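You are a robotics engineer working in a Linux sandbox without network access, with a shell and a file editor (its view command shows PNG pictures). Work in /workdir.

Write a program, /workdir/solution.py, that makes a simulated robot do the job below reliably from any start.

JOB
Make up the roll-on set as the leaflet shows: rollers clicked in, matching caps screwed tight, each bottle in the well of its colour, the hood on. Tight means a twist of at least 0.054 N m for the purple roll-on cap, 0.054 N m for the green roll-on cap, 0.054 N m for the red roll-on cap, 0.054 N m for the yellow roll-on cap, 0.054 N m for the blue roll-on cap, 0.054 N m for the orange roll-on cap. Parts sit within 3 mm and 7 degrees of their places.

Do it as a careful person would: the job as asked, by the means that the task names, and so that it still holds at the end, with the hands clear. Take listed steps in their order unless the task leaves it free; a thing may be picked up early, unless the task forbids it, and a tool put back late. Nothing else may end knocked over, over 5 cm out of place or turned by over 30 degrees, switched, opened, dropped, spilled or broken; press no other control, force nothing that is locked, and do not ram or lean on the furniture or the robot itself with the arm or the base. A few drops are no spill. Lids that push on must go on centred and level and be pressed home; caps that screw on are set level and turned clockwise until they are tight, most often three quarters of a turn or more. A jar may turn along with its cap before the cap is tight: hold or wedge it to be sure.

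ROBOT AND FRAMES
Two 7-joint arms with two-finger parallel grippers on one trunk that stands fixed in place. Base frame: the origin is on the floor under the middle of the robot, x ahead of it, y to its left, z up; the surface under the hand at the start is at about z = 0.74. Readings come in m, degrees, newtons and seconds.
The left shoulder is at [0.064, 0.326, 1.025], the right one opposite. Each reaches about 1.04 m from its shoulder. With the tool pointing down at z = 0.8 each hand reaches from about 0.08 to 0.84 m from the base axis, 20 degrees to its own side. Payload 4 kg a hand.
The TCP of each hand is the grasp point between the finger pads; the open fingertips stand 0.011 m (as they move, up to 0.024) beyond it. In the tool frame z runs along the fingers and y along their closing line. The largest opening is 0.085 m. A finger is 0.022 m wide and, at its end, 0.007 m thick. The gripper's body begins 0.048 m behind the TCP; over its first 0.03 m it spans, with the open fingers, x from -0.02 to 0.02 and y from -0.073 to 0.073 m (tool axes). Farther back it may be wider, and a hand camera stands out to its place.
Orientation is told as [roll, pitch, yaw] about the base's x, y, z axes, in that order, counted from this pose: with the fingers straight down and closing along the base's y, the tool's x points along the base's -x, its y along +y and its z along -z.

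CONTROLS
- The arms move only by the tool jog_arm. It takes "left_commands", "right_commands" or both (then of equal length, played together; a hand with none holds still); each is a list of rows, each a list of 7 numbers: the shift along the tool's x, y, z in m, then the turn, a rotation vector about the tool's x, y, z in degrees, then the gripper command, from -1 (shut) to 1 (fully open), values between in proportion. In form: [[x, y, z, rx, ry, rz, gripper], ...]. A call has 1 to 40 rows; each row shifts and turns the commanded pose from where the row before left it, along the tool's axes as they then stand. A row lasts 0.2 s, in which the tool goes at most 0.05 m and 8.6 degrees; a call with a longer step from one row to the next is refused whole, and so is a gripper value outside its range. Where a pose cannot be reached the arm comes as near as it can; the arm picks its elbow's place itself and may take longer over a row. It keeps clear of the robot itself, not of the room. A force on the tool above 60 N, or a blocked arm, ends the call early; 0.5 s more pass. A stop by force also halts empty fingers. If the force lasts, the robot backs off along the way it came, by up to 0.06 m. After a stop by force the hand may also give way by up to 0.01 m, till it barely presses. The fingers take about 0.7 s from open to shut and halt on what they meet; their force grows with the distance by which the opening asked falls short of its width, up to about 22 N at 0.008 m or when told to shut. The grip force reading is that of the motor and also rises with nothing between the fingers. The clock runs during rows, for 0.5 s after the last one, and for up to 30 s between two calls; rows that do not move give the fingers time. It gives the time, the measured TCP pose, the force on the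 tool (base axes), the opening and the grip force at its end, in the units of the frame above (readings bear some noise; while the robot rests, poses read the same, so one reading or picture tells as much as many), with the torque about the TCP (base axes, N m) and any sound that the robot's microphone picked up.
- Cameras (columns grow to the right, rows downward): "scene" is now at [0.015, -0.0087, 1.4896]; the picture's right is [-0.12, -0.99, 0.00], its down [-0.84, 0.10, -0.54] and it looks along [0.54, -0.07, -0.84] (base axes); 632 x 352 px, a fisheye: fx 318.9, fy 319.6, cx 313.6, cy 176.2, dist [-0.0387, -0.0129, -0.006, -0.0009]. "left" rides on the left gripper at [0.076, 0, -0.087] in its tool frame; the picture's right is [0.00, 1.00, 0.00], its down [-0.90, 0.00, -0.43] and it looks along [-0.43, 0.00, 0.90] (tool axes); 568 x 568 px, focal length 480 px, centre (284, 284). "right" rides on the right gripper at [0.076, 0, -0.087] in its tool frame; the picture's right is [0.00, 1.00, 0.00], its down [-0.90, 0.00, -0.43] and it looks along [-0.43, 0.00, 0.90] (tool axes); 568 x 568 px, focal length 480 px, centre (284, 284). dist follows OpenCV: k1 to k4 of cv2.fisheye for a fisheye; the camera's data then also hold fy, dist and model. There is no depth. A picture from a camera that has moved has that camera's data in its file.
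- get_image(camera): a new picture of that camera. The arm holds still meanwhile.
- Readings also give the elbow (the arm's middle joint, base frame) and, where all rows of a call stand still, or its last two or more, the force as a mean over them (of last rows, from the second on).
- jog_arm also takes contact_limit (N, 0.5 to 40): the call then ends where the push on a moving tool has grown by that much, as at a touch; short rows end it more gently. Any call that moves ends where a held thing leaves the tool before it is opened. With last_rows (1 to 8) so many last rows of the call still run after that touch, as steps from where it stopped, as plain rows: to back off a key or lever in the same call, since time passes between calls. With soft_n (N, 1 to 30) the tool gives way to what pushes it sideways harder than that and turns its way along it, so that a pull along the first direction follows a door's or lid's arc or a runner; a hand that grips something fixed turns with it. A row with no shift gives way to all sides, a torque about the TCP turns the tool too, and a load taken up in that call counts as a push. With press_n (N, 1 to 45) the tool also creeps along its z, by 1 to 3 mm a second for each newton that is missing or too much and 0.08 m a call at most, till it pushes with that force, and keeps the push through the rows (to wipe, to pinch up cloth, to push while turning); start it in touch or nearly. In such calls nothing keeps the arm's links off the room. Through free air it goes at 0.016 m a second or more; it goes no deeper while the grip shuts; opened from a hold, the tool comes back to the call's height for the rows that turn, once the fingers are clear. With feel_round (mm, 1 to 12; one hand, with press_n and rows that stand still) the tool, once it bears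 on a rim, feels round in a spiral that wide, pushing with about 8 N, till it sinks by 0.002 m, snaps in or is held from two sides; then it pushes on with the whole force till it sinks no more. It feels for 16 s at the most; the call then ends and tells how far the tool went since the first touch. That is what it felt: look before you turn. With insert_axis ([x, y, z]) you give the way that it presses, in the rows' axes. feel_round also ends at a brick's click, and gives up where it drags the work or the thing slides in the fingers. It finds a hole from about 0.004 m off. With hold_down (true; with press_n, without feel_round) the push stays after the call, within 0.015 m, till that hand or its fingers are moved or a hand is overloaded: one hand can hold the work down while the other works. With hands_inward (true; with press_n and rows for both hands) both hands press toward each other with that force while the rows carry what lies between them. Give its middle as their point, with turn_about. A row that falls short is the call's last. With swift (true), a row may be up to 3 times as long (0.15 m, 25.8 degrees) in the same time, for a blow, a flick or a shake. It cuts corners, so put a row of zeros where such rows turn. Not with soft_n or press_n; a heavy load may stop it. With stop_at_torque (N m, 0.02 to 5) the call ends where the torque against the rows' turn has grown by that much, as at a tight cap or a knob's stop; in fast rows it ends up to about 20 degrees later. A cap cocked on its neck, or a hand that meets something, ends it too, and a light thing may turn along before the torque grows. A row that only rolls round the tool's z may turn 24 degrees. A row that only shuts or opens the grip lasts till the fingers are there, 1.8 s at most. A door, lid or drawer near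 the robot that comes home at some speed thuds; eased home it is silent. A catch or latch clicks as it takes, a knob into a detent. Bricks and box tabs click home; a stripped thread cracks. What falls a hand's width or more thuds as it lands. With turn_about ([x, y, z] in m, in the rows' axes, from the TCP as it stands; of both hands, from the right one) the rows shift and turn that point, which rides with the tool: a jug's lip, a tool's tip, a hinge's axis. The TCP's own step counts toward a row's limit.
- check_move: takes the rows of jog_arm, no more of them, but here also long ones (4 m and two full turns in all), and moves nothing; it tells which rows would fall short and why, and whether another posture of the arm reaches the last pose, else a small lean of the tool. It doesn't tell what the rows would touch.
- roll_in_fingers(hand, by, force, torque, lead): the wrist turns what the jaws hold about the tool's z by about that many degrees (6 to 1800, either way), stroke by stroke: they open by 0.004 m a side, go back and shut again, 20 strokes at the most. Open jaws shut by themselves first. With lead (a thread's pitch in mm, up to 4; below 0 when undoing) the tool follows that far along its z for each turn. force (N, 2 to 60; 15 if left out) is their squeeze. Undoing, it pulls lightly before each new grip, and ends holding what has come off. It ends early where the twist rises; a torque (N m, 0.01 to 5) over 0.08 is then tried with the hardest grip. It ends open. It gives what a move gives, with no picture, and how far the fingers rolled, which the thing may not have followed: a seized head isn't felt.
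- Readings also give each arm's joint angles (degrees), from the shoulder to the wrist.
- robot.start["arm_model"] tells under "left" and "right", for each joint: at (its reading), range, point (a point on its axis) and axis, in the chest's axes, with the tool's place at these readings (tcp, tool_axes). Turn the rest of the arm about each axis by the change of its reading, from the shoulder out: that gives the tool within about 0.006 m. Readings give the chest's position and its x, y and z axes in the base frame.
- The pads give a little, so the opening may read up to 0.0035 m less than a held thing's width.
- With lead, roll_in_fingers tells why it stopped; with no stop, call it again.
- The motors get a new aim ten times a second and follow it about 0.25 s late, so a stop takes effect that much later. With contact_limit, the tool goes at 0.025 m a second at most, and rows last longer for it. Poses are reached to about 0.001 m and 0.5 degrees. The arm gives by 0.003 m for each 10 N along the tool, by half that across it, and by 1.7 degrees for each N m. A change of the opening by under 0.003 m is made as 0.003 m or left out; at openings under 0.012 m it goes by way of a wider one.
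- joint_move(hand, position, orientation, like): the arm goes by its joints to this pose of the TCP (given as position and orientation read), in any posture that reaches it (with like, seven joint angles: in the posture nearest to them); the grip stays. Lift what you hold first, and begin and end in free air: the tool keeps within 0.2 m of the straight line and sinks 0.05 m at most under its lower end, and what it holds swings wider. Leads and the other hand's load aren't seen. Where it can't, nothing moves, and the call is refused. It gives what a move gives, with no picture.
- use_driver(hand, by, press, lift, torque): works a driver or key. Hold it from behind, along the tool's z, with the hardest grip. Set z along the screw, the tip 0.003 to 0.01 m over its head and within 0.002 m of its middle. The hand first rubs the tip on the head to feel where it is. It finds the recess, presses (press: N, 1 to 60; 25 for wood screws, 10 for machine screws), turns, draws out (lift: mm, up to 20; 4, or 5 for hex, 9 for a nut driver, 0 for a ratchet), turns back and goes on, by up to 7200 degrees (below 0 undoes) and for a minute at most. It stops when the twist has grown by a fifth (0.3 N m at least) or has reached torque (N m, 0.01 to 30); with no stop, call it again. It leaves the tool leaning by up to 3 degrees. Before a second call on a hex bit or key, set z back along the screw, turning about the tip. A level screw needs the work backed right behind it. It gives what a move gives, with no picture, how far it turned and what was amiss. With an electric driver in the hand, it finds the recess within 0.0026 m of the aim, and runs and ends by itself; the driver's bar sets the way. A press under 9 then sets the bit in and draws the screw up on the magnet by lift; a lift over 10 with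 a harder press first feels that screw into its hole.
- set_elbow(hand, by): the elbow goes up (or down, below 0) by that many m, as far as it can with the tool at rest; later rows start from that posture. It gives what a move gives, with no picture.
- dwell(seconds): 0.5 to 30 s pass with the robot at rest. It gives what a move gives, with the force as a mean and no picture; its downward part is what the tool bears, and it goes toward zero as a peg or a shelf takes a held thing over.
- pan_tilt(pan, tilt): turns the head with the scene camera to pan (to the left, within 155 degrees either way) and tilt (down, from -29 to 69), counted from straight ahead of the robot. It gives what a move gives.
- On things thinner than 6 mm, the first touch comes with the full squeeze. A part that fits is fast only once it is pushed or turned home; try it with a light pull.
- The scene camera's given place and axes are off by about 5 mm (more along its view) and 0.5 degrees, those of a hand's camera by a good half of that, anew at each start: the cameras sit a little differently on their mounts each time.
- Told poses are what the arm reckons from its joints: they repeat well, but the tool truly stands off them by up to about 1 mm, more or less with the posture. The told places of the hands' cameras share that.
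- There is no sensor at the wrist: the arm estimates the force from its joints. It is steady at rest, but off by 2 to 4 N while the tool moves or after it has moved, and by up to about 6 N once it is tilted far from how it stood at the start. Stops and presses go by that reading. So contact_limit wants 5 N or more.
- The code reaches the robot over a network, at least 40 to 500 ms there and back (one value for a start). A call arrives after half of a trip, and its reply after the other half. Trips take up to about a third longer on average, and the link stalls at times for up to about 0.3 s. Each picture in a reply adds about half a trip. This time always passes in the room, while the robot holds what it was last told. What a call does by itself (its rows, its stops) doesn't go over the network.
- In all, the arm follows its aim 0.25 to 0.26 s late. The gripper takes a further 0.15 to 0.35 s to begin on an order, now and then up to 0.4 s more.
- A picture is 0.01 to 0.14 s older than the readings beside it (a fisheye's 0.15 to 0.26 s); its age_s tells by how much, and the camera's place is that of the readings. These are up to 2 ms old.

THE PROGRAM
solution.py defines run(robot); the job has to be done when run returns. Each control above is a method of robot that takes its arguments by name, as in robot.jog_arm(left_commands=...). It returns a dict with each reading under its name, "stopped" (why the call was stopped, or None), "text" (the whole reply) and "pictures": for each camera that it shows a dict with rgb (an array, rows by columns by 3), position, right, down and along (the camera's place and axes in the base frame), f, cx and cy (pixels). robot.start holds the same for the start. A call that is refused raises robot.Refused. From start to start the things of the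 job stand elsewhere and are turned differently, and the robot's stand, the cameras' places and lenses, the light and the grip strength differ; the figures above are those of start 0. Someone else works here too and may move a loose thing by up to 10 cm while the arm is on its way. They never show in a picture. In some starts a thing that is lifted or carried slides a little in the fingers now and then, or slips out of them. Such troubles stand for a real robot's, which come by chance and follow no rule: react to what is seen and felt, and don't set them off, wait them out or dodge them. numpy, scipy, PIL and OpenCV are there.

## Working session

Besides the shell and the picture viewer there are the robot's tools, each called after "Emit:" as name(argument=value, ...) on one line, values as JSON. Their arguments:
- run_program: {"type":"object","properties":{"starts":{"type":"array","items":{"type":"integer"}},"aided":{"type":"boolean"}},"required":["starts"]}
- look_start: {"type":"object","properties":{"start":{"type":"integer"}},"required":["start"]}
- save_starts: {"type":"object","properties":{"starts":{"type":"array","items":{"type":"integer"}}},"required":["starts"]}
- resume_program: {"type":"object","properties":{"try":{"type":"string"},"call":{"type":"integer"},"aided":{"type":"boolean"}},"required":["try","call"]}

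Start 0 reads:
t: 0.0
left_position: [0.4676, 0.2756, 1.0657]
left_orientation: [0.0, 0.0, 0.0]
left_wrist_force: [0.0, 0.0, 0.0]
left_moment: [0.0, 0.0, 0.0]
left_width: 0.085
left_grasp_force: 0.0
left_joint angles: [136.6, -45.0, 80.6, 88.1, 44.7, 98.0, 128.0]
left_elbow: [0.2799, 0.5229, 1.3269]
right_position: [0.451, -0.0886, 1.0372]
right_orientation: [0.0, 0.0, 0.1]
right_wrist_force: [0.0, 0.0, 0.0]
right_moment: [0.0, 0.0, 0.0]
right_width: 0.085
right_grasp_force: 0.2
right_joint angles: [12.6, 24.1, -29.0, 80.8, 11.7, 78.1, 138.2]
right_elbow: [0.226, -0.299, 1.41]
chest position: [0.0002, 0.0, 1.0247]
chest axes: [[1.0, 0.0004, 0.0], [-0.0004, 1.0, 0.0], [0.0, 0.0, 1.0]]
head pan, tilt: [-6.9, 57.3]
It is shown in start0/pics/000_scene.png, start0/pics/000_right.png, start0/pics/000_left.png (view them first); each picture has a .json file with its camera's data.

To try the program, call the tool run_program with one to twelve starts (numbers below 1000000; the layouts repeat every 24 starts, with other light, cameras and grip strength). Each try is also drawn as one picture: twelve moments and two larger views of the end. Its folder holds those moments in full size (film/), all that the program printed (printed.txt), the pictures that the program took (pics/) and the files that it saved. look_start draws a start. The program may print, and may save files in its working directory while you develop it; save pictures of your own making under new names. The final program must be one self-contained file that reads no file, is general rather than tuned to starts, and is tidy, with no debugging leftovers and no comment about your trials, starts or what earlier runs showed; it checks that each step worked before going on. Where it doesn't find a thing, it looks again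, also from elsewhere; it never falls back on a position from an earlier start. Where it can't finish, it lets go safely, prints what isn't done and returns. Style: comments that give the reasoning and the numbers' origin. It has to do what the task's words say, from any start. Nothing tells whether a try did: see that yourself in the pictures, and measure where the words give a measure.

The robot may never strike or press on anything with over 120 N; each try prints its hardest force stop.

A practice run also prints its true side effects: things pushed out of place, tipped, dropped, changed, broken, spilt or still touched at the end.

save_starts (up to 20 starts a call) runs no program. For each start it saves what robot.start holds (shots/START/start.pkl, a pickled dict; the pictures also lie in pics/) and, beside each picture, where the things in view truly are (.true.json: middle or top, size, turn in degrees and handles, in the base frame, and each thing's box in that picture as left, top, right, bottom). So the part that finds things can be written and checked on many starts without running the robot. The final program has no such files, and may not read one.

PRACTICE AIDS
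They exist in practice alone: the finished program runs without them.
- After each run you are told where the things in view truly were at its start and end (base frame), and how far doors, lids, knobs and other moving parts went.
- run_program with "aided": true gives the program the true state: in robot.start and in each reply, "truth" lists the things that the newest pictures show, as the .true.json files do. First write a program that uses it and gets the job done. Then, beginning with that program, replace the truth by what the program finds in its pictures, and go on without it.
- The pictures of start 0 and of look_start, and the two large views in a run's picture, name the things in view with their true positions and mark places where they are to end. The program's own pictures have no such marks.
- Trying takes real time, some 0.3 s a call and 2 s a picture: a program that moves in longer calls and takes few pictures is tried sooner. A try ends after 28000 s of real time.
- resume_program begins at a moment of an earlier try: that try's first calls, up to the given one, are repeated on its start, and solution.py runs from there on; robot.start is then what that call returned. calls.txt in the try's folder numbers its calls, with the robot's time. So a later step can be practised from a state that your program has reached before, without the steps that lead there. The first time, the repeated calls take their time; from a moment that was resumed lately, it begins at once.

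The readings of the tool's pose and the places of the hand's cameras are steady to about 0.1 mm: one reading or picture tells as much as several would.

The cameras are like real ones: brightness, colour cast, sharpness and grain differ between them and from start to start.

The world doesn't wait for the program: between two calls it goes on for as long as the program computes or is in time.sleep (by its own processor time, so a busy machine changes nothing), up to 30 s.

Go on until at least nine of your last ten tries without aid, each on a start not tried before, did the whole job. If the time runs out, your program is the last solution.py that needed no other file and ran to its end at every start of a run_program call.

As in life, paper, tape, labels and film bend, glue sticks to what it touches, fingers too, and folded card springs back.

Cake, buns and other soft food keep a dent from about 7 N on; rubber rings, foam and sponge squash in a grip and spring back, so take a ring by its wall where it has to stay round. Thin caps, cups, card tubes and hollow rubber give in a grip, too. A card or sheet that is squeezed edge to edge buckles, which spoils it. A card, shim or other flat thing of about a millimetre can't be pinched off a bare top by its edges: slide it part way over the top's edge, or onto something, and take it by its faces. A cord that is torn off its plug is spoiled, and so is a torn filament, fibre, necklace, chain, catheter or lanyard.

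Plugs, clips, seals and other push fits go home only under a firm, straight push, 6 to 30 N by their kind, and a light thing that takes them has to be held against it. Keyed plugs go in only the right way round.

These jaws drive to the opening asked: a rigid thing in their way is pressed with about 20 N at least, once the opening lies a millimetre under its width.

```bash
cd /workdir; ls -laR . | head -50; cat start0/pics/*.json; nproc; python3 -c "import cv2,scipy,numpy;print(cv2.__version__,scipy.__version__,numpy.__version__)"
```

```text
.:
total 16
drwxr-xr-x  4 agent agent 4096 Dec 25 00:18 .
drwxr-xr-x 22 root  root  4096 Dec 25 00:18 ..
drwxr-xr-x  2 agent agent 4096 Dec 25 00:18 pics
drwxr-xr-x  3 agent agent 4096 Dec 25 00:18 start0

./pics:
total 8
drwxr-xr-x 2 agent agent 4096 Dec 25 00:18 .
drwxr-xr-x 4 agent agent 4096 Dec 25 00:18 ..

./start0:
total 12
drwxr-xr-x 3 agent agent 4096 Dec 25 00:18 .
drwxr-xr-x 4 agent agent 4096 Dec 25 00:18 ..
drwxr-xr-x 2 agent agent 4096 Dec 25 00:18 pics

./start0/pics:
total 1204
drwxr-xr-x 2 agent agent   4096 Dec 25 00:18 .
drwxr-xr-x 3 agent agent   4096 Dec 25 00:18 ..
-rw-r--r-- 1 agent agent    194 Jan  1  1970 000_left.json
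-rw-r--r-- 1 agent agent 425952 Jan  1  1970 000_left.png
-rw-r--r-- 1 agent agent    194 Jan  1  1970 000_right.json
-rw-r--r-- 1 agent agent 429475 Jan  1  1970 000_right.png
-rw-r--r-- 1 agent agent    276 Jan  1  1970 000_scene.json
-rw-r--r-- 1 agent agent 353095 Jan  1  1970 000_scene.png
{"position": [0.392, 0.2759, 1.1513], "right": [0.0005, 1.0, 0.0017], "down": [0.9026, -0.0012, 0.4304], "along": [0.4304, 0.0012, -0.9026], "f": 480.4, "cx": 284.0, "cy": 284.0, "age_s": 0.106}{"position": [0.3739, -0.0891, 1.1243], "right": [-0.0, 1.0, 0.0013], "down": [0.9025, -0.0005, 0.4308], "along": [0.4308, 0.0011, -0.9025], "f": 480.4, "cx": 284.0, "cy": 284.0, "age_s": 0.099}{"position": [0.015, -0.0087, 1.4896], "right": [-0.1206, -0.9927, 0.0], "down": [-0.8356, 0.1015, -0.5399], "along": [0.536, -0.0651, -0.8417], "f": 318.9, "cx": 313.6, "cy": 176.2, "fy": 319.6, "dist": [-0.0387, -0.0129, -0.006, -0.0009], "model": "fisheye", "age_s": 0.183}2
4.12.0 1.16.1 2.3.5
```

View /workdir/start0/pics/000_scene.png

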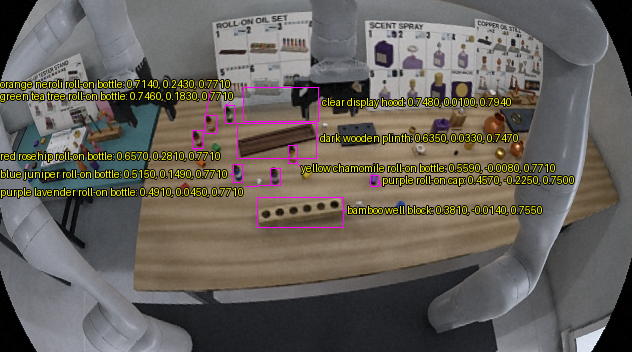

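View /workdir/start0/pics/000_right.png

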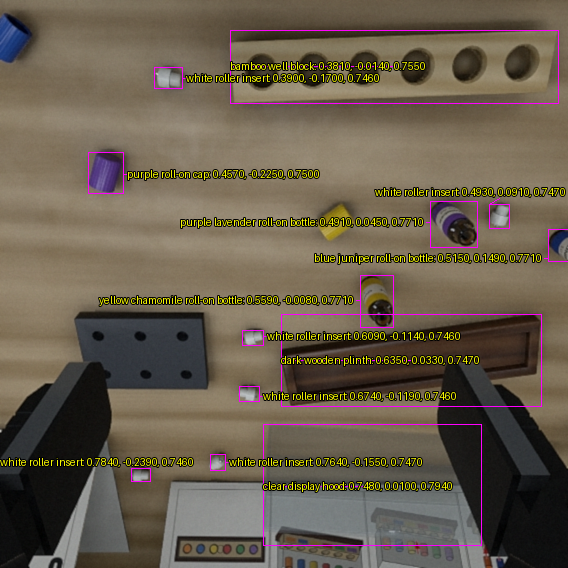

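View /workdir/start0/pics/000_left.png

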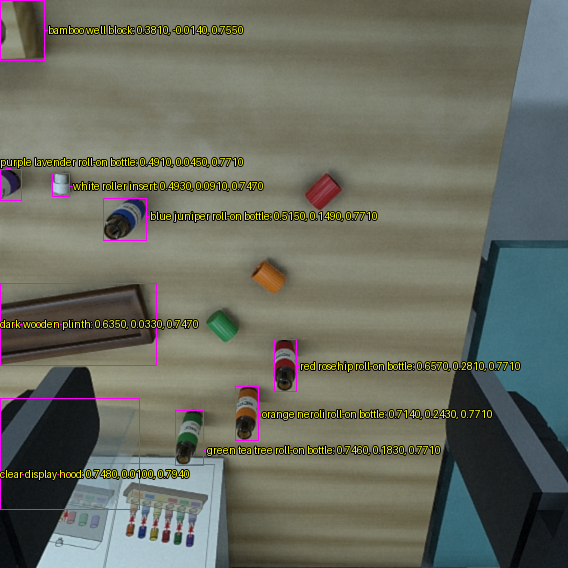

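Emit:
save_starts(starts=[0,1,2,3,4,5,6,7,8,9,10,11])

```text
shots/0: start.pkl, pics/000_scene.true.json, pics/000_right.true.json, pics/000_left.true.json
shots/1: start.pkl, pics/000_scene.true.json, pics/000_right.true.json, pics/000_left.true.json
shots/2: start.pkl, pics/000_scene.true.json, pics/000_right.true.json, pics/000_left.true.json
shots/3: start.pkl, pics/000_scene.true.json, pics/000_right.true.json, pics/000_left.true.json
shots/4: start.pkl, pics/000_scene.true.json, pics/000_right.true.json, pics/000_left.true.json
shots/5: start.pkl, pics/000_scene.true.json, pics/000_right.true.json, pics/000_left.true.json
shots/6: start.pkl, pics/000_scene.true.json, pics/000_right.true.json, pics/000_left.true.json
shots/7: start.pkl, pics/000_scene.true.json, pics/000_right.true.json, pics/000_left.true.json
shots/8: start.pkl, pics/000_scene.true.json, pics/000_right.true.json, pics/000_left.true.json
shots/9: start.pkl, pics/000_scene.true.json, pics/000_right.true.json, pics/000_left.true.json
shots/10: start.pkl, pics/000_scene.true.json, pics/000_right.true.json, pics/000_left.true.json
shots/11: start.pkl, pics/000_scene.true.json, pics/000_right.true.json, pics/000_left.true.json
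```

Emit:
look_start(start=1)

```text
t: 0.0
left_position: [0.4929, 0.2281, 1.0067]
left_orientation: [-0.1, -0.1, 0.0]
left_wrist_force: [0.0, 0.0, 0.0]
left_moment: [0.0, 0.0, 0.0]
left_width: 0.0852
left_grasp_force: 0.0
left_joint angles: [-10.4, 24.4, -34.7, 87.7, 14.2, 72.3, 153.7]
left_elbow: [0.2259, 0.3669, 1.4101]
right_position: [0.4879, -0.2398, 1.0434]
right_orientation: [0.0, -0.1, 0.0]
right_wrist_force: [0.0, 0.0, 0.0]
right_moment: [0.0, 0.0, 0.0]
right_width: 0.0852
right_grasp_force: 0.0
right_joint angles: [-27.3, 30.8, -64.5, 83.7, 27.8, 82.7, 142.5]
right_elbow: [0.2431, -0.4338, 1.3888]
chest position: [-0.0001, -0.0, 1.0249]
chest axes: [[1.0, 0.0004, 0.0], [-0.0004, 1.0, 0.0], [0.0, 0.0, 1.0]]
head pan, tilt: [-1.0, 57.7]
pictures: runs/002_start1/pics/000_scene.png, runs/002_start1/pics/000_right.png, runs/002_start1/pics/000_left.png
```

```bash
cd /workdir; ls -R shots/0 runs; for c in scene right left; do echo == $c; python3 -c "
import json
d=json.load(open('shots/0/pics/000_$c.true.json'))
print(type(d))
for x in (d if isinstance(d,list) else d.items()): print(x)
"; done; python3 -c "
import pickle
d=pickle.load(open('shots/0/start.pkl','rb'))
for k,v in d.items():
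    if k!='pictures': print(k,v)
print(d['pictures']['left'].keys())
"
```

```text
runs:
002_start1

runs/002_start1:
pics

runs/002_start1/pics:
000_left.json
000_left.png
000_right.json
000_right.png
000_scene.json
000_scene.png

shots/0:
pics
start.pkl

shots/0/pics:
000_left.json
000_left.png
000_left.true.json
000_right.json
000_right.png
000_right.true.json
000_scene.json
000_scene.png
000_scene.true.json
== scene
<class 'dict'>
('time_s', 0.0)
('things', [{'name': 'dark wooden plinth', 'centre': [0.635, 0.033, 0.747], 'size': [0.236, 0.06, 0.014], 'yaw': -80.0, 'tilt': 0, 'foot_top_z': [0.74, 0.754], 'box': [237, 123, 316, 158]}, {'name': 'bamboo well block', 'centre': [0.381, -0.014, 0.755], 'size': [0.216, 0.038, 0.03], 'yaw': 92.0, 'tilt': 0, 'foot_top_z': [0.74, 0.77], 'box': [257, 197, 343, 227]}, {'name': 'purple lavender roll-on bottle', 'centre': [0.491, 0.045, 0.771], 'size': [0.02, 0.02, 0.062], 'yaw': -160.0, 'tilt': 0, 'foot_top_z': [0.74, 0.802], 'box': [270, 168, 280, 185]}, {'name': 'green tea tree roll-on bottle', 'centre': [0.746, 0.183, 0.771], 'size': [0.02, 0.02, 0.062], 'yaw': 131.0, 'tilt': 0, 'foot_top_z': [0.74, 0.802], 'box': [225, 105, 234, 123]}, {'name': 'red rosehip roll-on bottle', 'centre': [0.657, 0.281, 0.771], 'size': [0.02, 0.02, 0.062], 'yaw': -136.0, 'tilt': 0, 'foot_top_z': [0.74, 0.802], 'box': [192, 130, 203, 148]}, {'name': 'yellow chamomile roll-on bottle', 'centre': [0.559, -0.008, 0.771], 'size': [0.02, 0.02, 0.062], 'yaw': -81.0, 'tilt': 0, 'foot_top_z': [0.74, 0.802], 'box': [288, 145, 297, 163]}, {'name': 'blue juniper roll-on bottle', 'centre': [0.515, 0.149, 0.771], 'size': [0.02, 0.02, 0.062], 'yaw': 110.0, 'tilt': 0, 'foot_top_z': [0.74, 0.802], 'box': [233, 164, 242, 182]}, {'name': 'orange neroli roll-on bottle',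 'centre': [0.714, 0.243, 0.771], 'size': [0.02, 0.02, 0.062], 'yaw': 38.0, 'tilt': 0, 'foot_top_z': [0.74, 0.802], 'box': [205, 115, 216, 133]}, {'name': 'clear display hood', 'centre': [0.748, 0.01, 0.794], 'size': [0.224, 0.046, 0.108], 'yaw': -94.0, 'tilt': 0, 'foot_top_z': [0.74, 0.848], 'box': [243, 87, 318, 121]}, {'name': 'white roller insert', 'centre': [0.764, -0.155, 0.747], 'size': [0.013, 0.013, 0.019], 'yaw': 47.0, 'tilt': 90, 'foot_top_z': [0.738, 0.755]}, {'name': 'white roller insert', 'centre': [0.674, -0.119, 0.746], 'size': [0.013, 0.013, 0.019], 'yaw': -174.0, 'tilt': 90, 'foot_top_z': [0.74, 0.753]}, {'name': 'white roller insert', 'centre': [0.609, -0.114, 0.746], 'size': [0.013, 0.013, 0.019], 'yaw': 29.0, 'tilt': 90, 'foot_top_z': [0.74, 0.753]}, {'name': 'white roller insert', 'centre': [0.39, -0.17, 0.746], 'size': [0.013, 0.013, 0.019], 'yaw': 80.0, 'tilt': 90, 'foot_top_z': [0.74, 0.753]}, {'name': 'white roller insert', 'centre': [0.784, -0.239, 0.746], 'size': [0.013, 0.013, 0.019], 'yaw': 87.0, 'tilt': 90, 'foot_top_z': [0.74, 0.753]}, {'name': 'white roller insert', 'centre': [0.493, 0.091, 0.747], 'size': [0.013, 0.013, 0.019], 'yaw': -102.0, 'tilt': 90, 'foot_top_z': [0.739, 0.754]}, {'name': 'purple roll-on cap', 'centre': [0.457, -0.225, 0.75], 'size': [0.02, 0.02, 0.025], 'yaw': 156.0, 'tilt': 90, 'foot_top_z': [0.74, 0.76], 'box': [370, 175, 378, 186]}])
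== right
<class 'dict'>
('time_s', 0.0)
('things', [{'name': 'dark wooden plinth', 'centre': [0.635, 0.033, 0.747], 'size': [0.236, 0.06, 0.014], 'yaw': -80.0, 'tilt': 0, 'foot_top_z': [0.74, 0.754], 'box': [281, 314, 541, 406]}, {'name': 'bamboo well block', 'centre': [0.381, -0.014, 0.755], 'size': [0.216, 0.038, 0.03], 'yaw': 92.0, 'tilt': 0, 'foot_top_z': [0.74, 0.77], 'box': [230, 30, 558, 103]}, {'name': 'purple lavender roll-on bottle', 'centre': [0.491, 0.045, 0.771], 'size': [0.02, 0.02, 0.062], 'yaw': -160.0, 'tilt': 0, 'foot_top_z': [0.74, 0.802], 'box': [430, 201, 477, 247]}, {'name': 'green tea tree roll-on bottle', 'centre': [0.746, 0.183, 0.771], 'size': [0.02, 0.02, 0.062], 'yaw': 131.0, 'tilt': 0, 'foot_top_z': [0.74, 0.802]}, {'name': 'red rosehip roll-on bottle', 'centre': [0.657, 0.281, 0.771], 'size': [0.02, 0.02, 0.062], 'yaw': -136.0, 'tilt': 0, 'foot_top_z': [0.74, 0.802]}, {'name': 'yellow chamomile roll-on bottle', 'centre': [0.559, -0.008, 0.771], 'size': [0.02, 0.02, 0.062], 'yaw': -81.0, 'tilt': 0, 'foot_top_z': [0.74, 0.802], 'box': [360, 275, 393, 327]}, {'name': 'blue juniper roll-on bottle', 'centre': [0.515, 0.149, 0.771], 'size': [0.02, 0.02, 0.062], 'yaw': 110.0, 'tilt': 0, 'foot_top_z': [0.74, 0.802], 'box': [548, 229, 568, 261]}, {'name': 'orange neroli roll-on bottle', 'centre': [0.714, 0.243, 0.771], 'size': [0.02, 0.02, 0.062], 'yaw': 38.0, 'tilt': 0, 'foot_top_z': [0.74, 0.802]}, {'name': 'clear display hood', 'centre': [0.748, 0.01, 0.794], 'size': [0.224, 0.046, 0.108], 'yaw': -94.0, 'tilt': 0, 'foot_top_z': [0.74, 0.848], 'box': [263, 424, 481, 545]}, {'name': 'white roller insert', 'centre': [0.764, -0.155, 0.747], 'size': [0.013, 0.013, 0.019], 'yaw': 47.0, 'tilt': 90, 'foot_top_z': [0.738, 0.755], 'box': [210, 454, 225, 470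]}, {'name': 'white roller insert', 'centre': [0.674, -0.119, 0.746], 'size': [0.013, 0.013, 0.019], 'yaw': -174.0, 'tilt': 90, 'foot_top_z': [0.74, 0.753], 'box': [239, 386, 259, 401]}, {'name': 'white roller insert', 'centre': [0.609, -0.114, 0.746], 'size': [0.013, 0.013, 0.019], 'yaw': 29.0, 'tilt': 90, 'foot_top_z': [0.74, 0.753], 'box': [242, 330, 263, 345]}, {'name': 'white roller insert', 'centre': [0.39, -0.17, 0.746], 'size': [0.013, 0.013, 0.019], 'yaw': 80.0, 'tilt': 90, 'foot_top_z': [0.74, 0.753], 'box': [154, 67, 182, 88]}, {'name': 'white roller insert', 'centre': [0.784, -0.239, 0.746], 'size': [0.013, 0.013, 0.019], 'yaw': 87.0, 'tilt': 90, 'foot_top_z': [0.74, 0.753], 'box': [131, 468, 150, 481]}, {'name': 'white roller insert', 'centre': [0.493, 0.091, 0.747], 'size': [0.013, 0.013, 0.019], 'yaw': -102.0, 'tilt': 90, 'foot_top_z': [0.739, 0.754], 'box': [489, 204, 509, 228]}, {'name': 'purple roll-on cap', 'centre': [0.457, -0.225, 0.75], 'size': [0.02, 0.02, 0.025], 'yaw': 156.0, 'tilt': 90, 'foot_top_z': [0.74, 0.76], 'box': [88, 152, 123, 193]}])
== left
<class 'dict'>
('time_s', 0.0)
('things', [{'name': 'dark wooden plinth', 'centre': [0.635, 0.033, 0.747], 'size': [0.236, 0.06, 0.014], 'yaw': -80.0, 'tilt': 0, 'foot_top_z': [0.74, 0.754], 'box': [0, 283, 156, 365]}, {'name': 'bamboo well block', 'centre': [0.381, -0.014, 0.755], 'size': [0.216, 0.038, 0.03], 'yaw': 92.0, 'tilt': 0, 'foot_top_z': [0.74, 0.77], 'box': [0, 0, 44, 60]}, {'name': 'purple lavender roll-on bottle', 'centre': [0.491, 0.045, 0.771], 'size': [0.02, 0.02, 0.062], 'yaw': -160.0, 'tilt': 0, 'foot_top_z': [0.74, 0.802], 'box': [0, 169, 21, 200]}, {'name': 'green tea tree roll-on bottle', 'centre': [0.746, 0.183, 0.771], 'size': [0.02, 0.02, 0.062], 'yaw': 131.0, 'tilt': 0, 'foot_top_z':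 [0.74, 0.802], 'box': [175, 410, 203, 465]}, {'name': 'red rosehip roll-on bottle', 'centre': [0.657, 0.281, 0.771], 'size': [0.02, 0.02, 0.062], 'yaw': -136.0, 'tilt': 0, 'foot_top_z': [0.74, 0.802], 'box': [274, 339, 296, 391]}, {'name': 'yellow chamomile roll-on bottle', 'centre': [0.559, -0.008, 0.771], 'size': [0.02, 0.02, 0.062], 'yaw': -81.0, 'tilt': 0, 'foot_top_z': [0.74, 0.802]}, {'name': 'blue juniper roll-on bottle', 'centre': [0.515, 0.149, 0.771], 'size': [0.02, 0.02, 0.062], 'yaw': 110.0, 'tilt': 0, 'foot_top_z': [0.74, 0.802], 'box': [103, 198, 146, 240]}, {'name': 'orange neroli roll-on bottle', 'centre': [0.714, 0.243, 0.771], 'size': [0.02, 0.02, 0.062], 'yaw': 38.0, 'tilt': 0, 'foot_top_z': [0.74, 0.802], 'box': [235, 386, 258, 440]}, {'name': 'clear display hood', 'centre': [0.748, 0.01, 0.794], 'size': [0.224, 0.046, 0.108], 'yaw': -94.0, 'tilt': 0, 'foot_top_z': [0.74, 0.848], 'box': [0, 398, 139, 509]}, {'name': 'white roller insert', 'centre': [0.764, -0.155, 0.747], 'size': [0.013, 0.013, 0.019], 'yaw': 47.0, 'tilt': 90, 'foot_top_z': [0.738, 0.755]}, {'name': 'white roller insert', 'centre': [0.674, -0.119, 0.746], 'size': [0.013, 0.013, 0.019], 'yaw': -174.0, 'tilt': 90, 'foot_top_z': [0.74, 0.753]}, {'name': 'white roller insert', 'centre': [0.609, -0.114, 0.746], 'size': [0.013, 0.013, 0.019], 'yaw': 29.0, 'tilt': 90, 'foot_top_z': [0.74, 0.753]}, {'name': 'white roller insert', 'centre': [0.39, -0.17, 0.746], 'size': [0.013, 0.013, 0.019], 'yaw': 80.0, 'tilt': 90, 'foot_top_z': [0.74, 0.753]}, {'name': 'white roller insert', 'centre': [0.784, -0.239, 0.746], 'size': [0.013, 0.013, 0.019], 'yaw': 87.0, 'tilt': 90, 'foot_top_z': [0.74, 0.753]}, {'name': 'white roller insert', 'centre': [0.493, 0.091, 0.747], 'size': [0.013, 0.013, 0.019], 'yaw':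 -102.0, 'tilt': 90, 'foot_top_z': [0.739, 0.754], 'box': [52, 173, 69, 196]}, {'name': 'purple roll-on cap', 'centre': [0.457, -0.225, 0.75], 'size': [0.02, 0.02, 0.025], 'yaw': 156.0, 'tilt': 90, 'foot_top_z': [0.74, 0.76]}])
stopped None
text t: 0.0
left_position: [0.4676, 0.2756, 1.0657]
left_orientation: [0.0, 0.0, 0.0]
left_wrist_force: [0.0, 0.0, 0.0]
left_moment: [0.0, 0.0, 0.0]
left_width: 0.085
left_grasp_force: 0.0
left_joint angles: [136.6, -45.0, 80.6, 88.1, 44.7, 98.0, 128.0]
left_elbow: [0.2799, 0.5229, 1.3269]
right_position: [0.451, -0.0886, 1.0372]
right_orientation: [0.0, 0.0, 0.1]
right_wrist_force: [0.0, 0.0, 0.0]
right_moment: [0.0, 0.0, 0.0]
right_width: 0.085
right_grasp_force: 0.2
right_joint angles: [12.6, 24.1, -29.0, 80.8, 11.7, 78.1, 138.2]
right_elbow: [0.226, -0.299, 1.41]
chest position: [0.0002, 0.0, 1.0247]
chest axes: [[1.0, 0.0004, 0.0], [-0.0004, 1.0, 0.0], [0.0, 0.0, 1.0]]
head pan, tilt: [-6.9, 57.3]
t 0.0
left_position [0.4676, 0.2756, 1.0657]
left_orientation [0.0, 0.0, 0.0]
left_wrist_force [0.0, 0.0, 0.0]
left_moment [0.0, 0.0, 0.0]
left_width 0.085
left_grasp_force 0.0
left_joint angles [136.6, -45.0, 80.6, 88.1, 44.7, 98.0, 128.0]
left_elbow [0.2799, 0.5229, 1.3269]
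right_position [0.451, -0.0886, 1.0372]
right_orientation [0.0, 0.0, 0.1]
right_wrist_force [0.0, 0.0, 0.0]
right_moment [0.0, 0.0, 0.0]
right_width 0.085
right_grasp_force 0.2
right_joint angles [12.6, 24.1, -29.0, 80.8, 11.7, 78.1, 138.2]
right_elbow [0.226, -0.299, 1.41]
chest position [0.0002, 0.0, 1.0247]
chest axes [[1.0, 0.0004, 0.0], [-0.0004, 1.0, 0.0], [0.0, 0.0, 1.0]]
head pan, tilt [-6.9, 57.3]
arm_model {'left': {'at': [136.64, -44.97, 80.59, 88.07, 44.72, 98.04, 128.05], 'range': [[-175.0, 175.0], [-126.0, 126.0], [-175.0, 175.0], [2.0, 145.0], [-175.0, 175.0], [-117.0, 117.0], [-175.0, 175.0]], 'point': [[0.06, 0.33, -0.1284], [0.0637, 0.3261, 0.0], [0.1762, 0.4235, 0.1488], [0.2803, 0.5233, 0.3021], [0.4036, 0.3585, 0.3356], [0.4681, 0.2757, 0.3504], [0.4678, 0.2757, 0.1829]], 'axis': [[0.0, 0.0, -1.0], [0.6866, -0.7271, 0.0], [0.5138, 0.4852, 0.7075], [0.6197, 0.3603, -0.6972], [0.6102, -0.7799, 0.1393], [0.7876, 0.6162, -0.0005], [-0.0008, 0.0002, -1.0]], 'slides': [False, False, False, False, False, False, False], 'tcp': [0.4677, 0.2757, 0.0409], 'tool_axes': [[-1.0, 0.0002, 0.0008], [0.0002, 1.0, 0.0002], [-0.0008, 0.0002, -1.0]]}, 'right': {'at': [12.62, 24.11, -28.97, 80.75, 11.66, 78.14, 138.16], 'range': [[-175.0, 175.0], [-126.0, 126.0], [-175.0, 175.0], [2.0, 145.0], [-175.0, 175.0], [-117.0, 117.0], [-175.0, 175.0]], 'point': [[0.06, -0.33, -0.1284], [0.0612, -0.3352, 0.0], [0.1464, -0.3227, 0.192], [0.2263, -0.2991, 0.3853], [0.3742, -0.1581, 0.3436], [0.4513, -0.0888, 0.3218], [0.4511, -0.0887, 0.1543]], 'axis': [[0.0, 0.0, 1.0], [-0.2186, 0.9758, 0.0], [-0.3986, -0.0893, -0.9128], [-0.6226, 0.7571, 0.1978], [-0.7287, -0.6531, 0.2061], [-0.6674, 0.7447, 0.0], [0.0004, 0.0003, 1.0]], 'slides': [False, False, False, False, False, False, False],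 'tcp': [0.4511, -0.0888, 0.0123], 'tool_axes': [[-1.0, -0.0006, 0.0004], [-0.0006, 1.0, -0.0003], [-0.0004, -0.0003, -1.0]]}}
dict_keys(['position', 'right', 'down', 'along', 'f', 'cx', 'cy', 'age_s', 'rgb'])
```

View /workdir/runs/002_start1/pics/000_scene.png

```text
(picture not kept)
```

```bash
cd /workdir; cat > /tmp/mont.py <<'E'
import cv2,sys,numpy as np
def mont(files,cols,scale=1.0):
    ims=[cv2.imread(f) for f in files]
    ims=[cv2.resize(i,None,fx=scale,fy=scale,interpolation=cv2.INTER_CUBIC) if scale!=1 else i for i in ims]
    h=max(i.shape[0] for i in ims);w=max(i.shape[1] for i in ims)
    rows=(len(ims)+cols-1)//cols
    M=np.zeros((rows*h,cols*w,3),np.uint8)
    for k,i in enumerate(ims): M[k//cols*h:k//cols*h+i.shape[0],k%cols*w:k%cols*w+i.shape[1]]=i
    return M
if __name__=='__main__':
    cv2.imwrite(sys.argv[1],mont(sys.argv[4:],int(sys.argv[2]),float(sys.argv[3])))
E
mkdir -p tools; cp /tmp/mont.py tools/; python3 tools/mont.py /tmp/m.png 3 1 shots/{0,1,2,3,4,5,6,7,8,9,10,11}/pics/000_scene.png
python3 - <<'E'
import json
for s in range(12):
    d=json.load(open(f'shots/{s}/pics/000_scene.true.json'))
    print('--',s)
    print('; '.join(f"{t['name'].replace('roll-on ','').replace('white roller ','')[:14]} {t['centre'][0]:.2f},{t['centre'][1]:.2f} y{t['yaw']:.0f} t{t['tilt']}" for t in d['things']))
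E
```

```text
-- 0
dark wooden pl 0.64,0.03 y-80 t0; bamboo well bl 0.38,-0.01 y92 t0; purple lavende 0.49,0.04 y-160 t0; green tea tree 0.75,0.18 y131 t0; red rosehip bo 0.66,0.28 y-136 t0; yellow chamomi 0.56,-0.01 y-81 t0; blue juniper b 0.52,0.15 y110 t0; orange neroli  0.71,0.24 y38 t0; clear display  0.75,0.01 y-94 t0; insert 0.76,-0.15 y47 t90; insert 0.67,-0.12 y-174 t90; insert 0.61,-0.11 y29 t90; insert 0.39,-0.17 y80 t90; insert 0.78,-0.24 y87 t90; insert 0.49,0.09 y-102 t90; purple cap 0.46,-0.23 y156 t90
-- 1
dark wooden pl 0.70,-0.07 y-92 t0; bamboo well bl 0.58,0.00 y89 t0; purple lavende 0.60,0.14 y79 t0; green tea tree 0.47,0.12 y58 t0; red rosehip bo 0.73,0.14 y123 t0; yellow chamomi 0.49,0.05 y-125 t0; blue juniper b 0.65,0.23 y-28 t0; orange neroli  0.62,0.31 y-132 t0; clear display  0.79,-0.02 y-90 t0; insert 0.57,-0.16 y108 t90; insert 0.57,-0.32 y30 t90; insert 0.55,-0.22 y145 t90; insert 0.62,-0.28 y-94 t90; insert 0.76,-0.28 y-50 t90; insert 0.51,-0.12 y146 t90; purple cap 0.59,-0.20 y139 t90
-- 2
dark wooden pl 0.68,-0.04 y-90 t0; bamboo well bl 0.60,0.02 y-91 t0; purple lavende 0.71,0.11 y-72 t0; green tea tree 0.65,0.24 y44 t0; red rosehip bo 0.58,0.26 y70 t0; yellow chamomi 0.67,0.31 y-148 t0; blue juniper b 0.58,0.37 y161 t0; orange neroli  0.61,0.19 y-41 t0; clear display  0.77,-0.05 y-100 t0; insert 0.70,-0.39 y61 t90; insert 0.79,-0.25 y-86 t90; insert 0.51,-0.10 y-56 t90; insert 0.54,-0.27 y107 t90; insert 0.59,-0.13 y-42 t90; insert 0.53,-0.15 y170 t90; purple cap 0.58,-0.33 y18 t90
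-- 3
dark wooden pl 0.64,-0.08 y-79 t0; bamboo well bl 0.54,-0.09 y-87 t0; purple lavende 0.37,-0.07 y-47 t0; green tea tree 0.51,0.17 y168 t0; red rosehip bo 0.59,0.19 y16 t0; yellow chamomi 0.65,0.11 y118 t0; blue juniper b 0.55,0.06 y-49 t0; orange neroli  0.48,-0.04 y123 t0; clear display  0.75,-0.08 y-93 t0; insert 0.76,-0.28 y41 t90; insert 0.53,-0.26 y-123 t90; insert 0.48,-0.19 y-44 t90; insert 0.73,-0.23 y-35 t90; purple cap 0.66,-0.42 y-4 t90; green cap 0.43,0.19 y28 t90; red cap 0.48,-0.15 y-76 t90
-- 4
dark wooden pl 0.60,-0.09 y-88 t0; bamboo well bl 0.40,-0.17 y2 t0; purple lavende 0.62,0.16 y136 t0; green tea tree 0.37,-0.06 y89 t0; red rosehip bo 0.62,0.28 y73 t0; yellow chamomi 0.63,0.06 y67 t0; blue juniper b 0.65,0.20 y-118 t0; orange neroli  0.53,-0.03 y85 t0; clear display  0.74,-0.09 y-87 t0; insert 0.47,-0.25 y-154 t90; insert 0.67,-0.22 y-153 t90; insert 0.68,-0.15 y22 t90; insert 0.77,-0.28 y-160 t90; insert 0.52,-0.22 y164 t90; insert 0.67,-0.07 y118 t90; purple cap 0.48,-0.29 y84 t90
-- 5
dark wooden pl 0.63,0.00 y-90 t0; bamboo well bl 0.43,0.03 y175 t0; purple lavende 0.57,0.38 y156 t0; green tea tree 0.50,0.28 y10 t0; red rosehip bo 0.60,0.16 y57 t0; yellow chamomi 0.65,0.21 y-163 t0; blue juniper b 0.41,0.21 y173 t0; orange neroli  0.62,0.28 y101 t0; clear display  0.74,-0.02 y-81 t0; insert 0.69,-0.30 y99 t90; insert 0.45,-0.13 y149 t90; insert 0.54,-0.04 y-112 t90; insert 0.66,-0.34 y54 t90; insert 0.70,-0.20 y27 t90; purple cap 0.54,-0.10 y-96 t90; green cap 0.61,0.41 y89 t90
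-- 6
dark wooden pl 0.73,-0.07 y-91 t0; bamboo well bl 0.54,-0.10 y-155 t0; purple lavende 0.85,0.13 y-168 t0; green tea tree 0.61,0.15 y118 t0; red rosehip bo 0.56,0.05 y176 t0; yellow chamomi 0.64,0.27 y-145 t0; blue juniper b 0.50,0.26 y-115 t0; orange neroli  0.62,-0.01 y-178 t0; clear display  0.83,-0.12 y-88 t0; insert 0.65,-0.28 y128 t90; insert 0.65,-0.34 y-122 t90; insert 0.52,-0.28 y168 t90; insert 0.62,-0.44 y-50 t90; insert 0.63,-0.19 y-12 t90; insert 0.76,-0.22 y-14 t90; purple cap 0.56,-0.33 y-134 t90
-- 7
dark wooden pl 0.62,0.01 y-90 t0; bamboo well bl 0.45,-0.05 y-167 t0; purple lavende 0.60,0.32 y164 t0; green tea tree 0.69,-0.07 y147 t0; red rosehip bo 0.61,0.16 y-48 t0; yellow chamomi 0.41,0.05 y-116 t0; blue juniper b 0.63,0.21 y81 t0; orange neroli  0.46,0.05 y137 t0; clear display  0.75,0.06 y-88 t0; insert 0.69,-0.01 y35 t90; insert 0.57,-0.31 y-131 t90; insert 0.76,-0.15 y38 t90; insert 0.56,0.11 y173 t90; insert 0.54,0.04 y159 t90; insert 0.75,-0.07 y93 t90; purple cap 0.43,-0.34 y-96 t90
-- 8
dark wooden pl 0.69,0.03 y-96 t0; bamboo well bl 0.60,0.00 y-93 t0; purple lavende 0.43,0.08 y45 t0; green tea tree 0.75,0.37 y78 t0; red rosehip bo 0.56,0.28 y54 t0; yellow chamomi 0.61,0.28 y72 t0; blue juniper b 0.59,0.16 y66 t0; orange neroli  0.78,0.27 y-161 t0; clear display  0.78,-0.01 y-87 t0; insert 0.57,-0.14 y164 t90; insert 0.73,-0.13 y24 t90; insert 0.60,-0.20 y-141 t90; insert 0.78,-0.15 y162 t90; insert 0.53,-0.09 y68 t90; insert 0.42,-0.10 y-110 t90; purple cap 0.39,-0.26 y55 t90
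-- 9
dark wooden pl 0.63,-0.16 y-87 t0; bamboo well bl 0.47,0.04 y176 t0; purple lavende 0.73,-0.12 y121 t0; green tea tree 0.74,0.10 y149 t0; red rosehip bo 0.64,0.10 y-143 t0; yellow chamomi 0.53,-0.10 y-41 t0; blue juniper b 0.69,0.07 y147 t0; orange neroli  0.75,-0.01 y-83 t0; clear display  0.41,-0.25 y-87 t0; insert 0.75,-0.22 y123 t90; insert 0.71,-0.07 y123 t90; insert 0.75,-0.32 y-170 t90; insert 0.47,-0.02 y124 t90; insert 0.71,-0.28 y82 t90; purple cap 0.70,-0.23 y102 t90; green cap 0.49,0.16 y-81 t90
-- 10
dark wooden pl 0.62,-0.09 y-90 t0; bamboo well bl 0.53,-0.09 y-90 t0; purple lavende 0.76,0.15 y81 t0; green tea tree 0.39,0.22 y-139 t0; red rosehip bo 0.60,0.20 y25 t0; yellow chamomi 0.38,0.01 y-26 t0; blue juniper b 0.68,-0.07 y-7 t0; orange neroli  0.45,-0.03 y35 t0; clear display  0.73,-0.09 y-90 t0; insert 0.57,-0.11 y95 t90; insert 0.71,-0.26 y65 t90; insert 0.40,-0.10 y-5 t90; insert 0.58,-0.24 y-141 t90; insert 0.67,-0.44 y61 t90; purple cap 0.45,-0.11 y-22 t90; green cap 0.47,0.03 y-89 t90
-- 11
dark wooden pl 0.67,-0.12 y-93 t0; bamboo well bl 0.58,-0.19 y83 t0; purple lavende 0.53,-0.01 y135 t0; green tea tree 0.47,-0.13 y43 t0; red rosehip bo 0.46,-0.01 y146 t0; yellow chamomi 0.71,0.11 y113 t0; blue juniper b 0.56,0.14 y18 t0; orange neroli  0.70,0.16 y-8 t0; clear display  0.76,-0.14 y-86 t0; insert 0.78,-0.32 y-49 t90; insert 0.49,-0.08 y-31 t90; insert 0.56,-0.34 y19 t90; insert 0.55,-0.46 y-174 t90; insert 0.43,-0.39 y94 t90; purple cap 0.61,-0.47 y-103 t90; green cap 0.65,0.08 y-49 t90
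```

View /tmp/m.png

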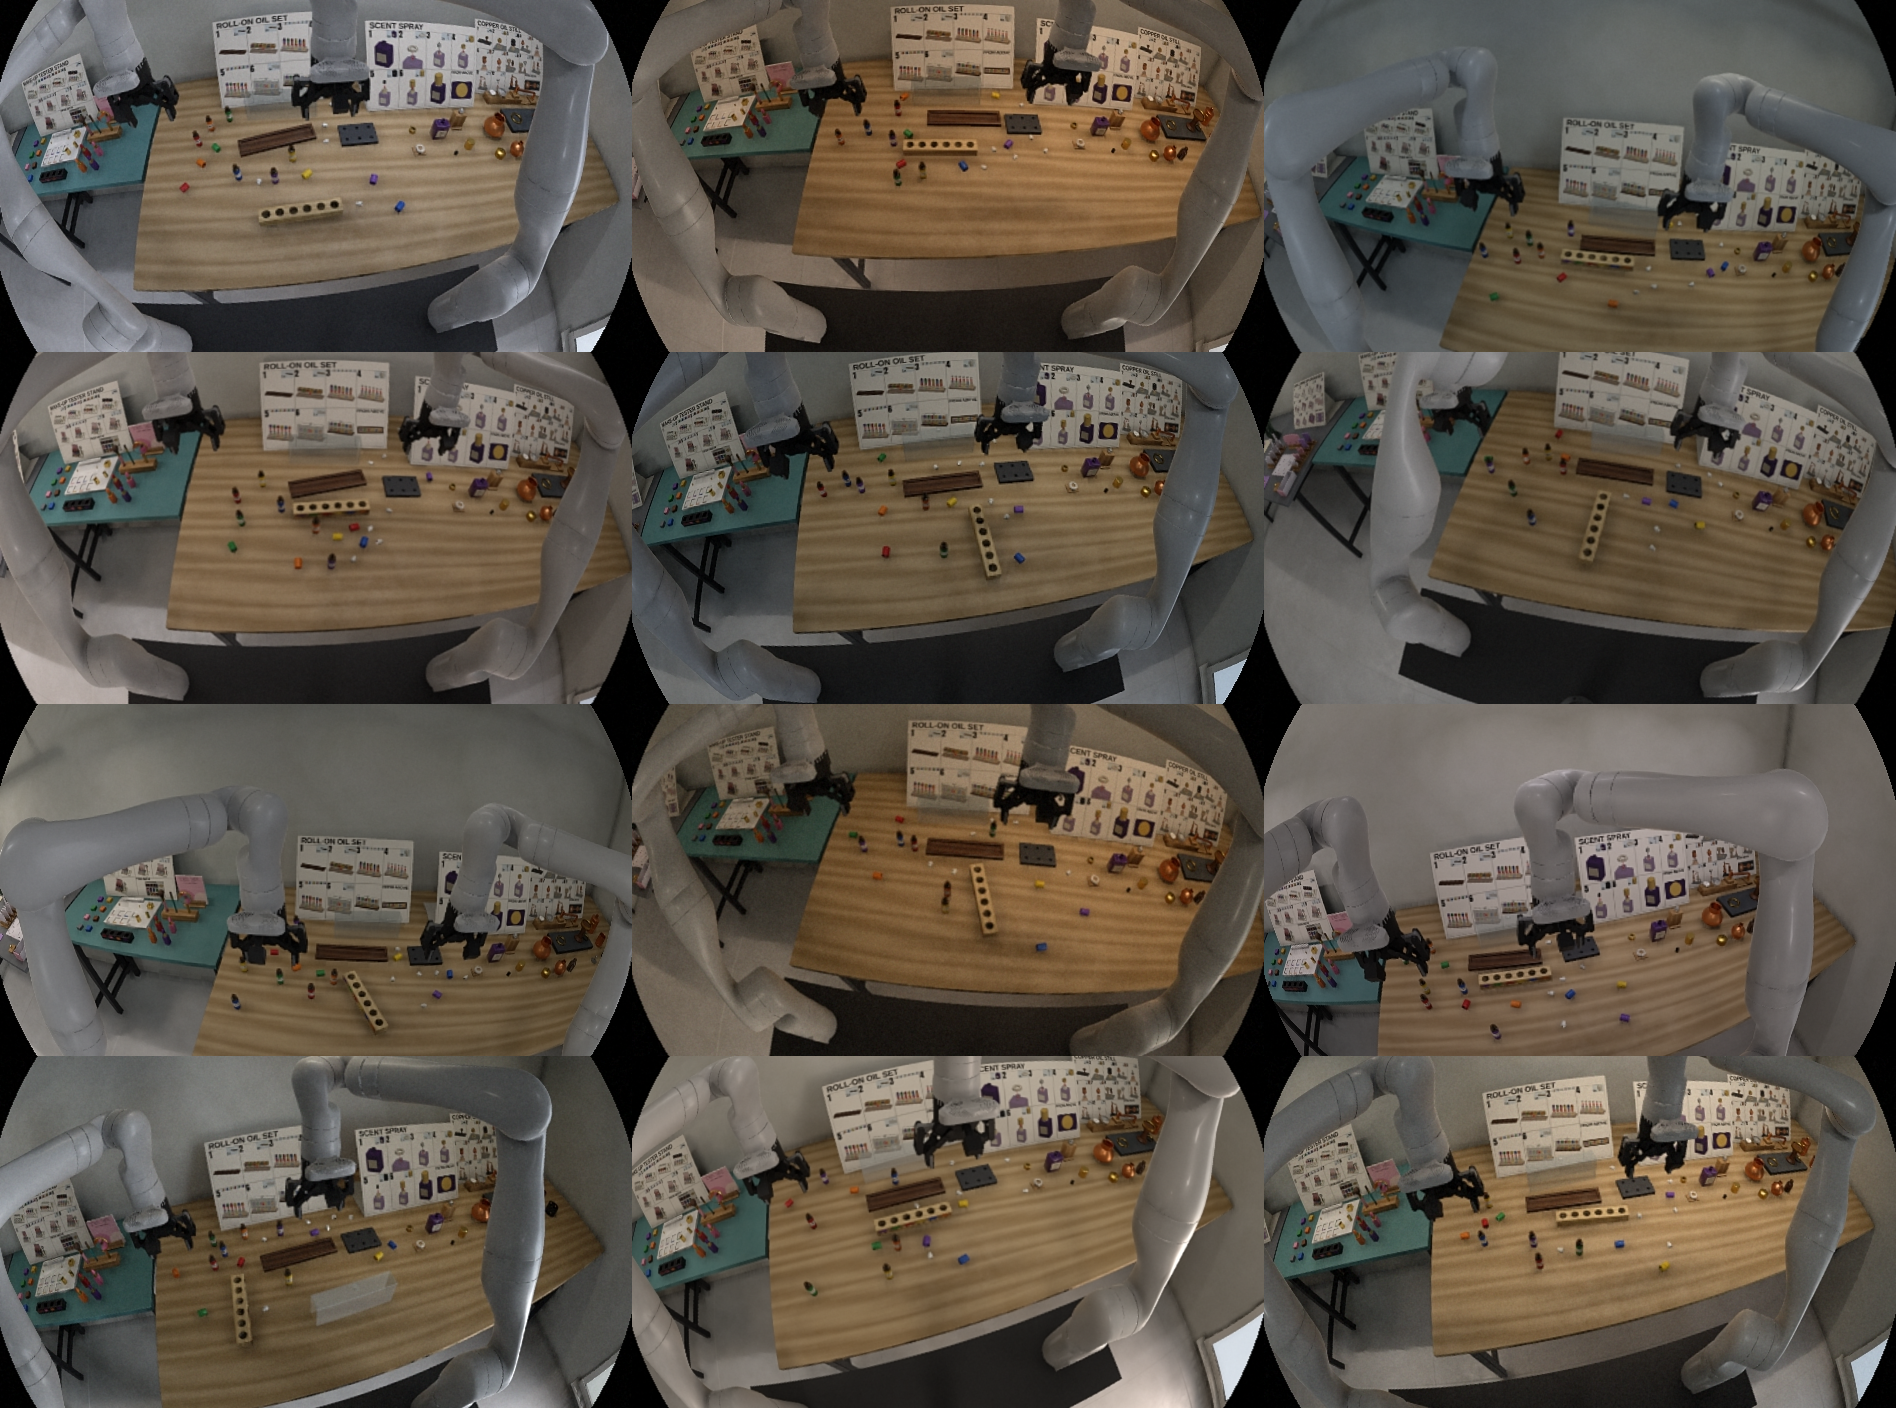

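```bash
cd /workdir; cat > tools/base.py <<'E'
import numpy as np, cv2, math, pickle
from scipy.spatial.transform import Rotation as Rot
R0=np.diag([-1.,1,-1])
def rpy(r,p,y): return Rot.from_euler('xyz',[r,p,y],degrees=True).as_matrix()@R0
def torpy(R): return Rot.from_matrix(R@R0.T).as_euler('xyz',degrees=True)
class B:
    def __init__(s,robot):
        s.r=robot; s.last=robot.start; s.g={'left':1.,'right':1.}; s.n=0
    def pose(s,h): return np.array(s.last[h+'_position']),rpy(*s.last[h+'_orientation'])
    def call(s,name,**k):
        r=getattr(s.r,name)(**k)
        if 'left_position' in r: s.last=r
        return r
    def rows(s,h,p,R,g=None,step=0.04,ang=7.5):
        p0,Rs=s.pose(h); p=np.array(p,float)
        if g is None: g=s.g[h]
        s.g[h]=g
        rv=Rot.from_matrix(Rs.T@R).as_rotvec()
        n=max(1,int(np.ceil(max(np.linalg.norm(p-p0)/step,np.degrees(np.linalg.norm(rv))/ang))))
        out=[]
        for i in range(n):
            Ri=Rs@Rot.from_rotvec(rv*i/n).as_matrix()
            out.append([*map(float,Ri.T@(p-p0)/n),*map(float,np.degrees(rv/n)),float(g)])
        return out
    def move(s,h,p,R=None,g=None,step=0.04,ang=7.5,**k):
        if R is None: R=s.pose(h)[1]
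        rows=s.rows(h,p,R,g,step,ang)
        for i in range(0,len(rows),40):
            r=s.call('jog_arm',**{h+'_commands':rows[i:i+40]},**k)
            if r['stopped']: break
        pp,RR=s.pose(h)
        print('move',h,np.round(p,4),'err mm',np.round((pp-p)*1000,1),'ang',round(np.degrees(Rot.from_matrix(RR.T@R).magnitude()),2),'F',r[h+'_wrist_force'],'w',r[h+'_width'],r['stopped'],list(r.get('pictures',{})),'t',r['t'])
        return r
    def grip(s,h,w):
        g=float(np.clip(w/0.085*2-1,-1,1)); s.g[h]=g
        r=s.call('jog_arm',**{h+'_commands':[[0,0,0,0,0,0,g]]})
        print('grip',h,w,r[h+'_width'],r[h+'_grasp_force'],r['stopped'])
        return r
    def pic(s,c,name=None):
        r=s.r.get_image(camera=c); p=r['pictures'][c]
        if name:
            cv2.imwrite(name+'.png',p['rgb'][:,:,::-1]); pickle.dump((p,{k:v for k,v in s.last.items() if k!='pictures'},r.get('truth')),open(name+'.pkl','wb'))
        return p
E
cat > tools/p1.py <<'E'
def run(robot):
    b=B(robot)
    print(robot.start.get('truth'))
    r=b.move('right',[0.5,-0.2,1.05],rpy(0,0,0))
    print(r['text'])
    print(r.keys())
    b.move('right',[0.62,0.03,1.05],rpy(0,-35,0)); b.pic('right','L0')
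    for i,(y,z) in enumerate([(0.12,1.04),(-0.04,1.04),(-0.04,0.93),(0.12,0.93)]):
        b.move('right',[0.74,y,z],rpy(0,-35,0)); b.pic('right','L%d'%(i+1))
    b.move('right',[0.6,-0.1,1.0],rpy(0,0,0))
    b.move('right',[0.66,-0.2,0.86],rpy(0,0,0)); b.pic('right','plate')
    b.move('right',[0.42,-0.2,0.80],rpy(0,0,0)); b.pic('right','cap')
    b.move('right',[0.38,-0.16,0.78],rpy(0,0,0)); b.pic('right','roller')
    b.move('right',[0.38,-0.16,0.88],rpy(0,0,0))
    b.move('right',[0.38,-0.014,0.85],rpy(0,0,0)); b.pic('right','block')
    b.move('right',[0.49,0.045,0.84],rpy(0,0,0)); b.pic('right','bottle')
    b.move('right',[0.63,0.033,0.88],rpy(0,0,0)); b.pic('right','plinth')
    r=b.move('right',[0.63,0.033,0.95],rpy(0,0,0)); b.pic('right','hood')
    print(r['text'])
E
cat tools/base.py tools/p1.py > solution.py
```

```text
(no output)
```

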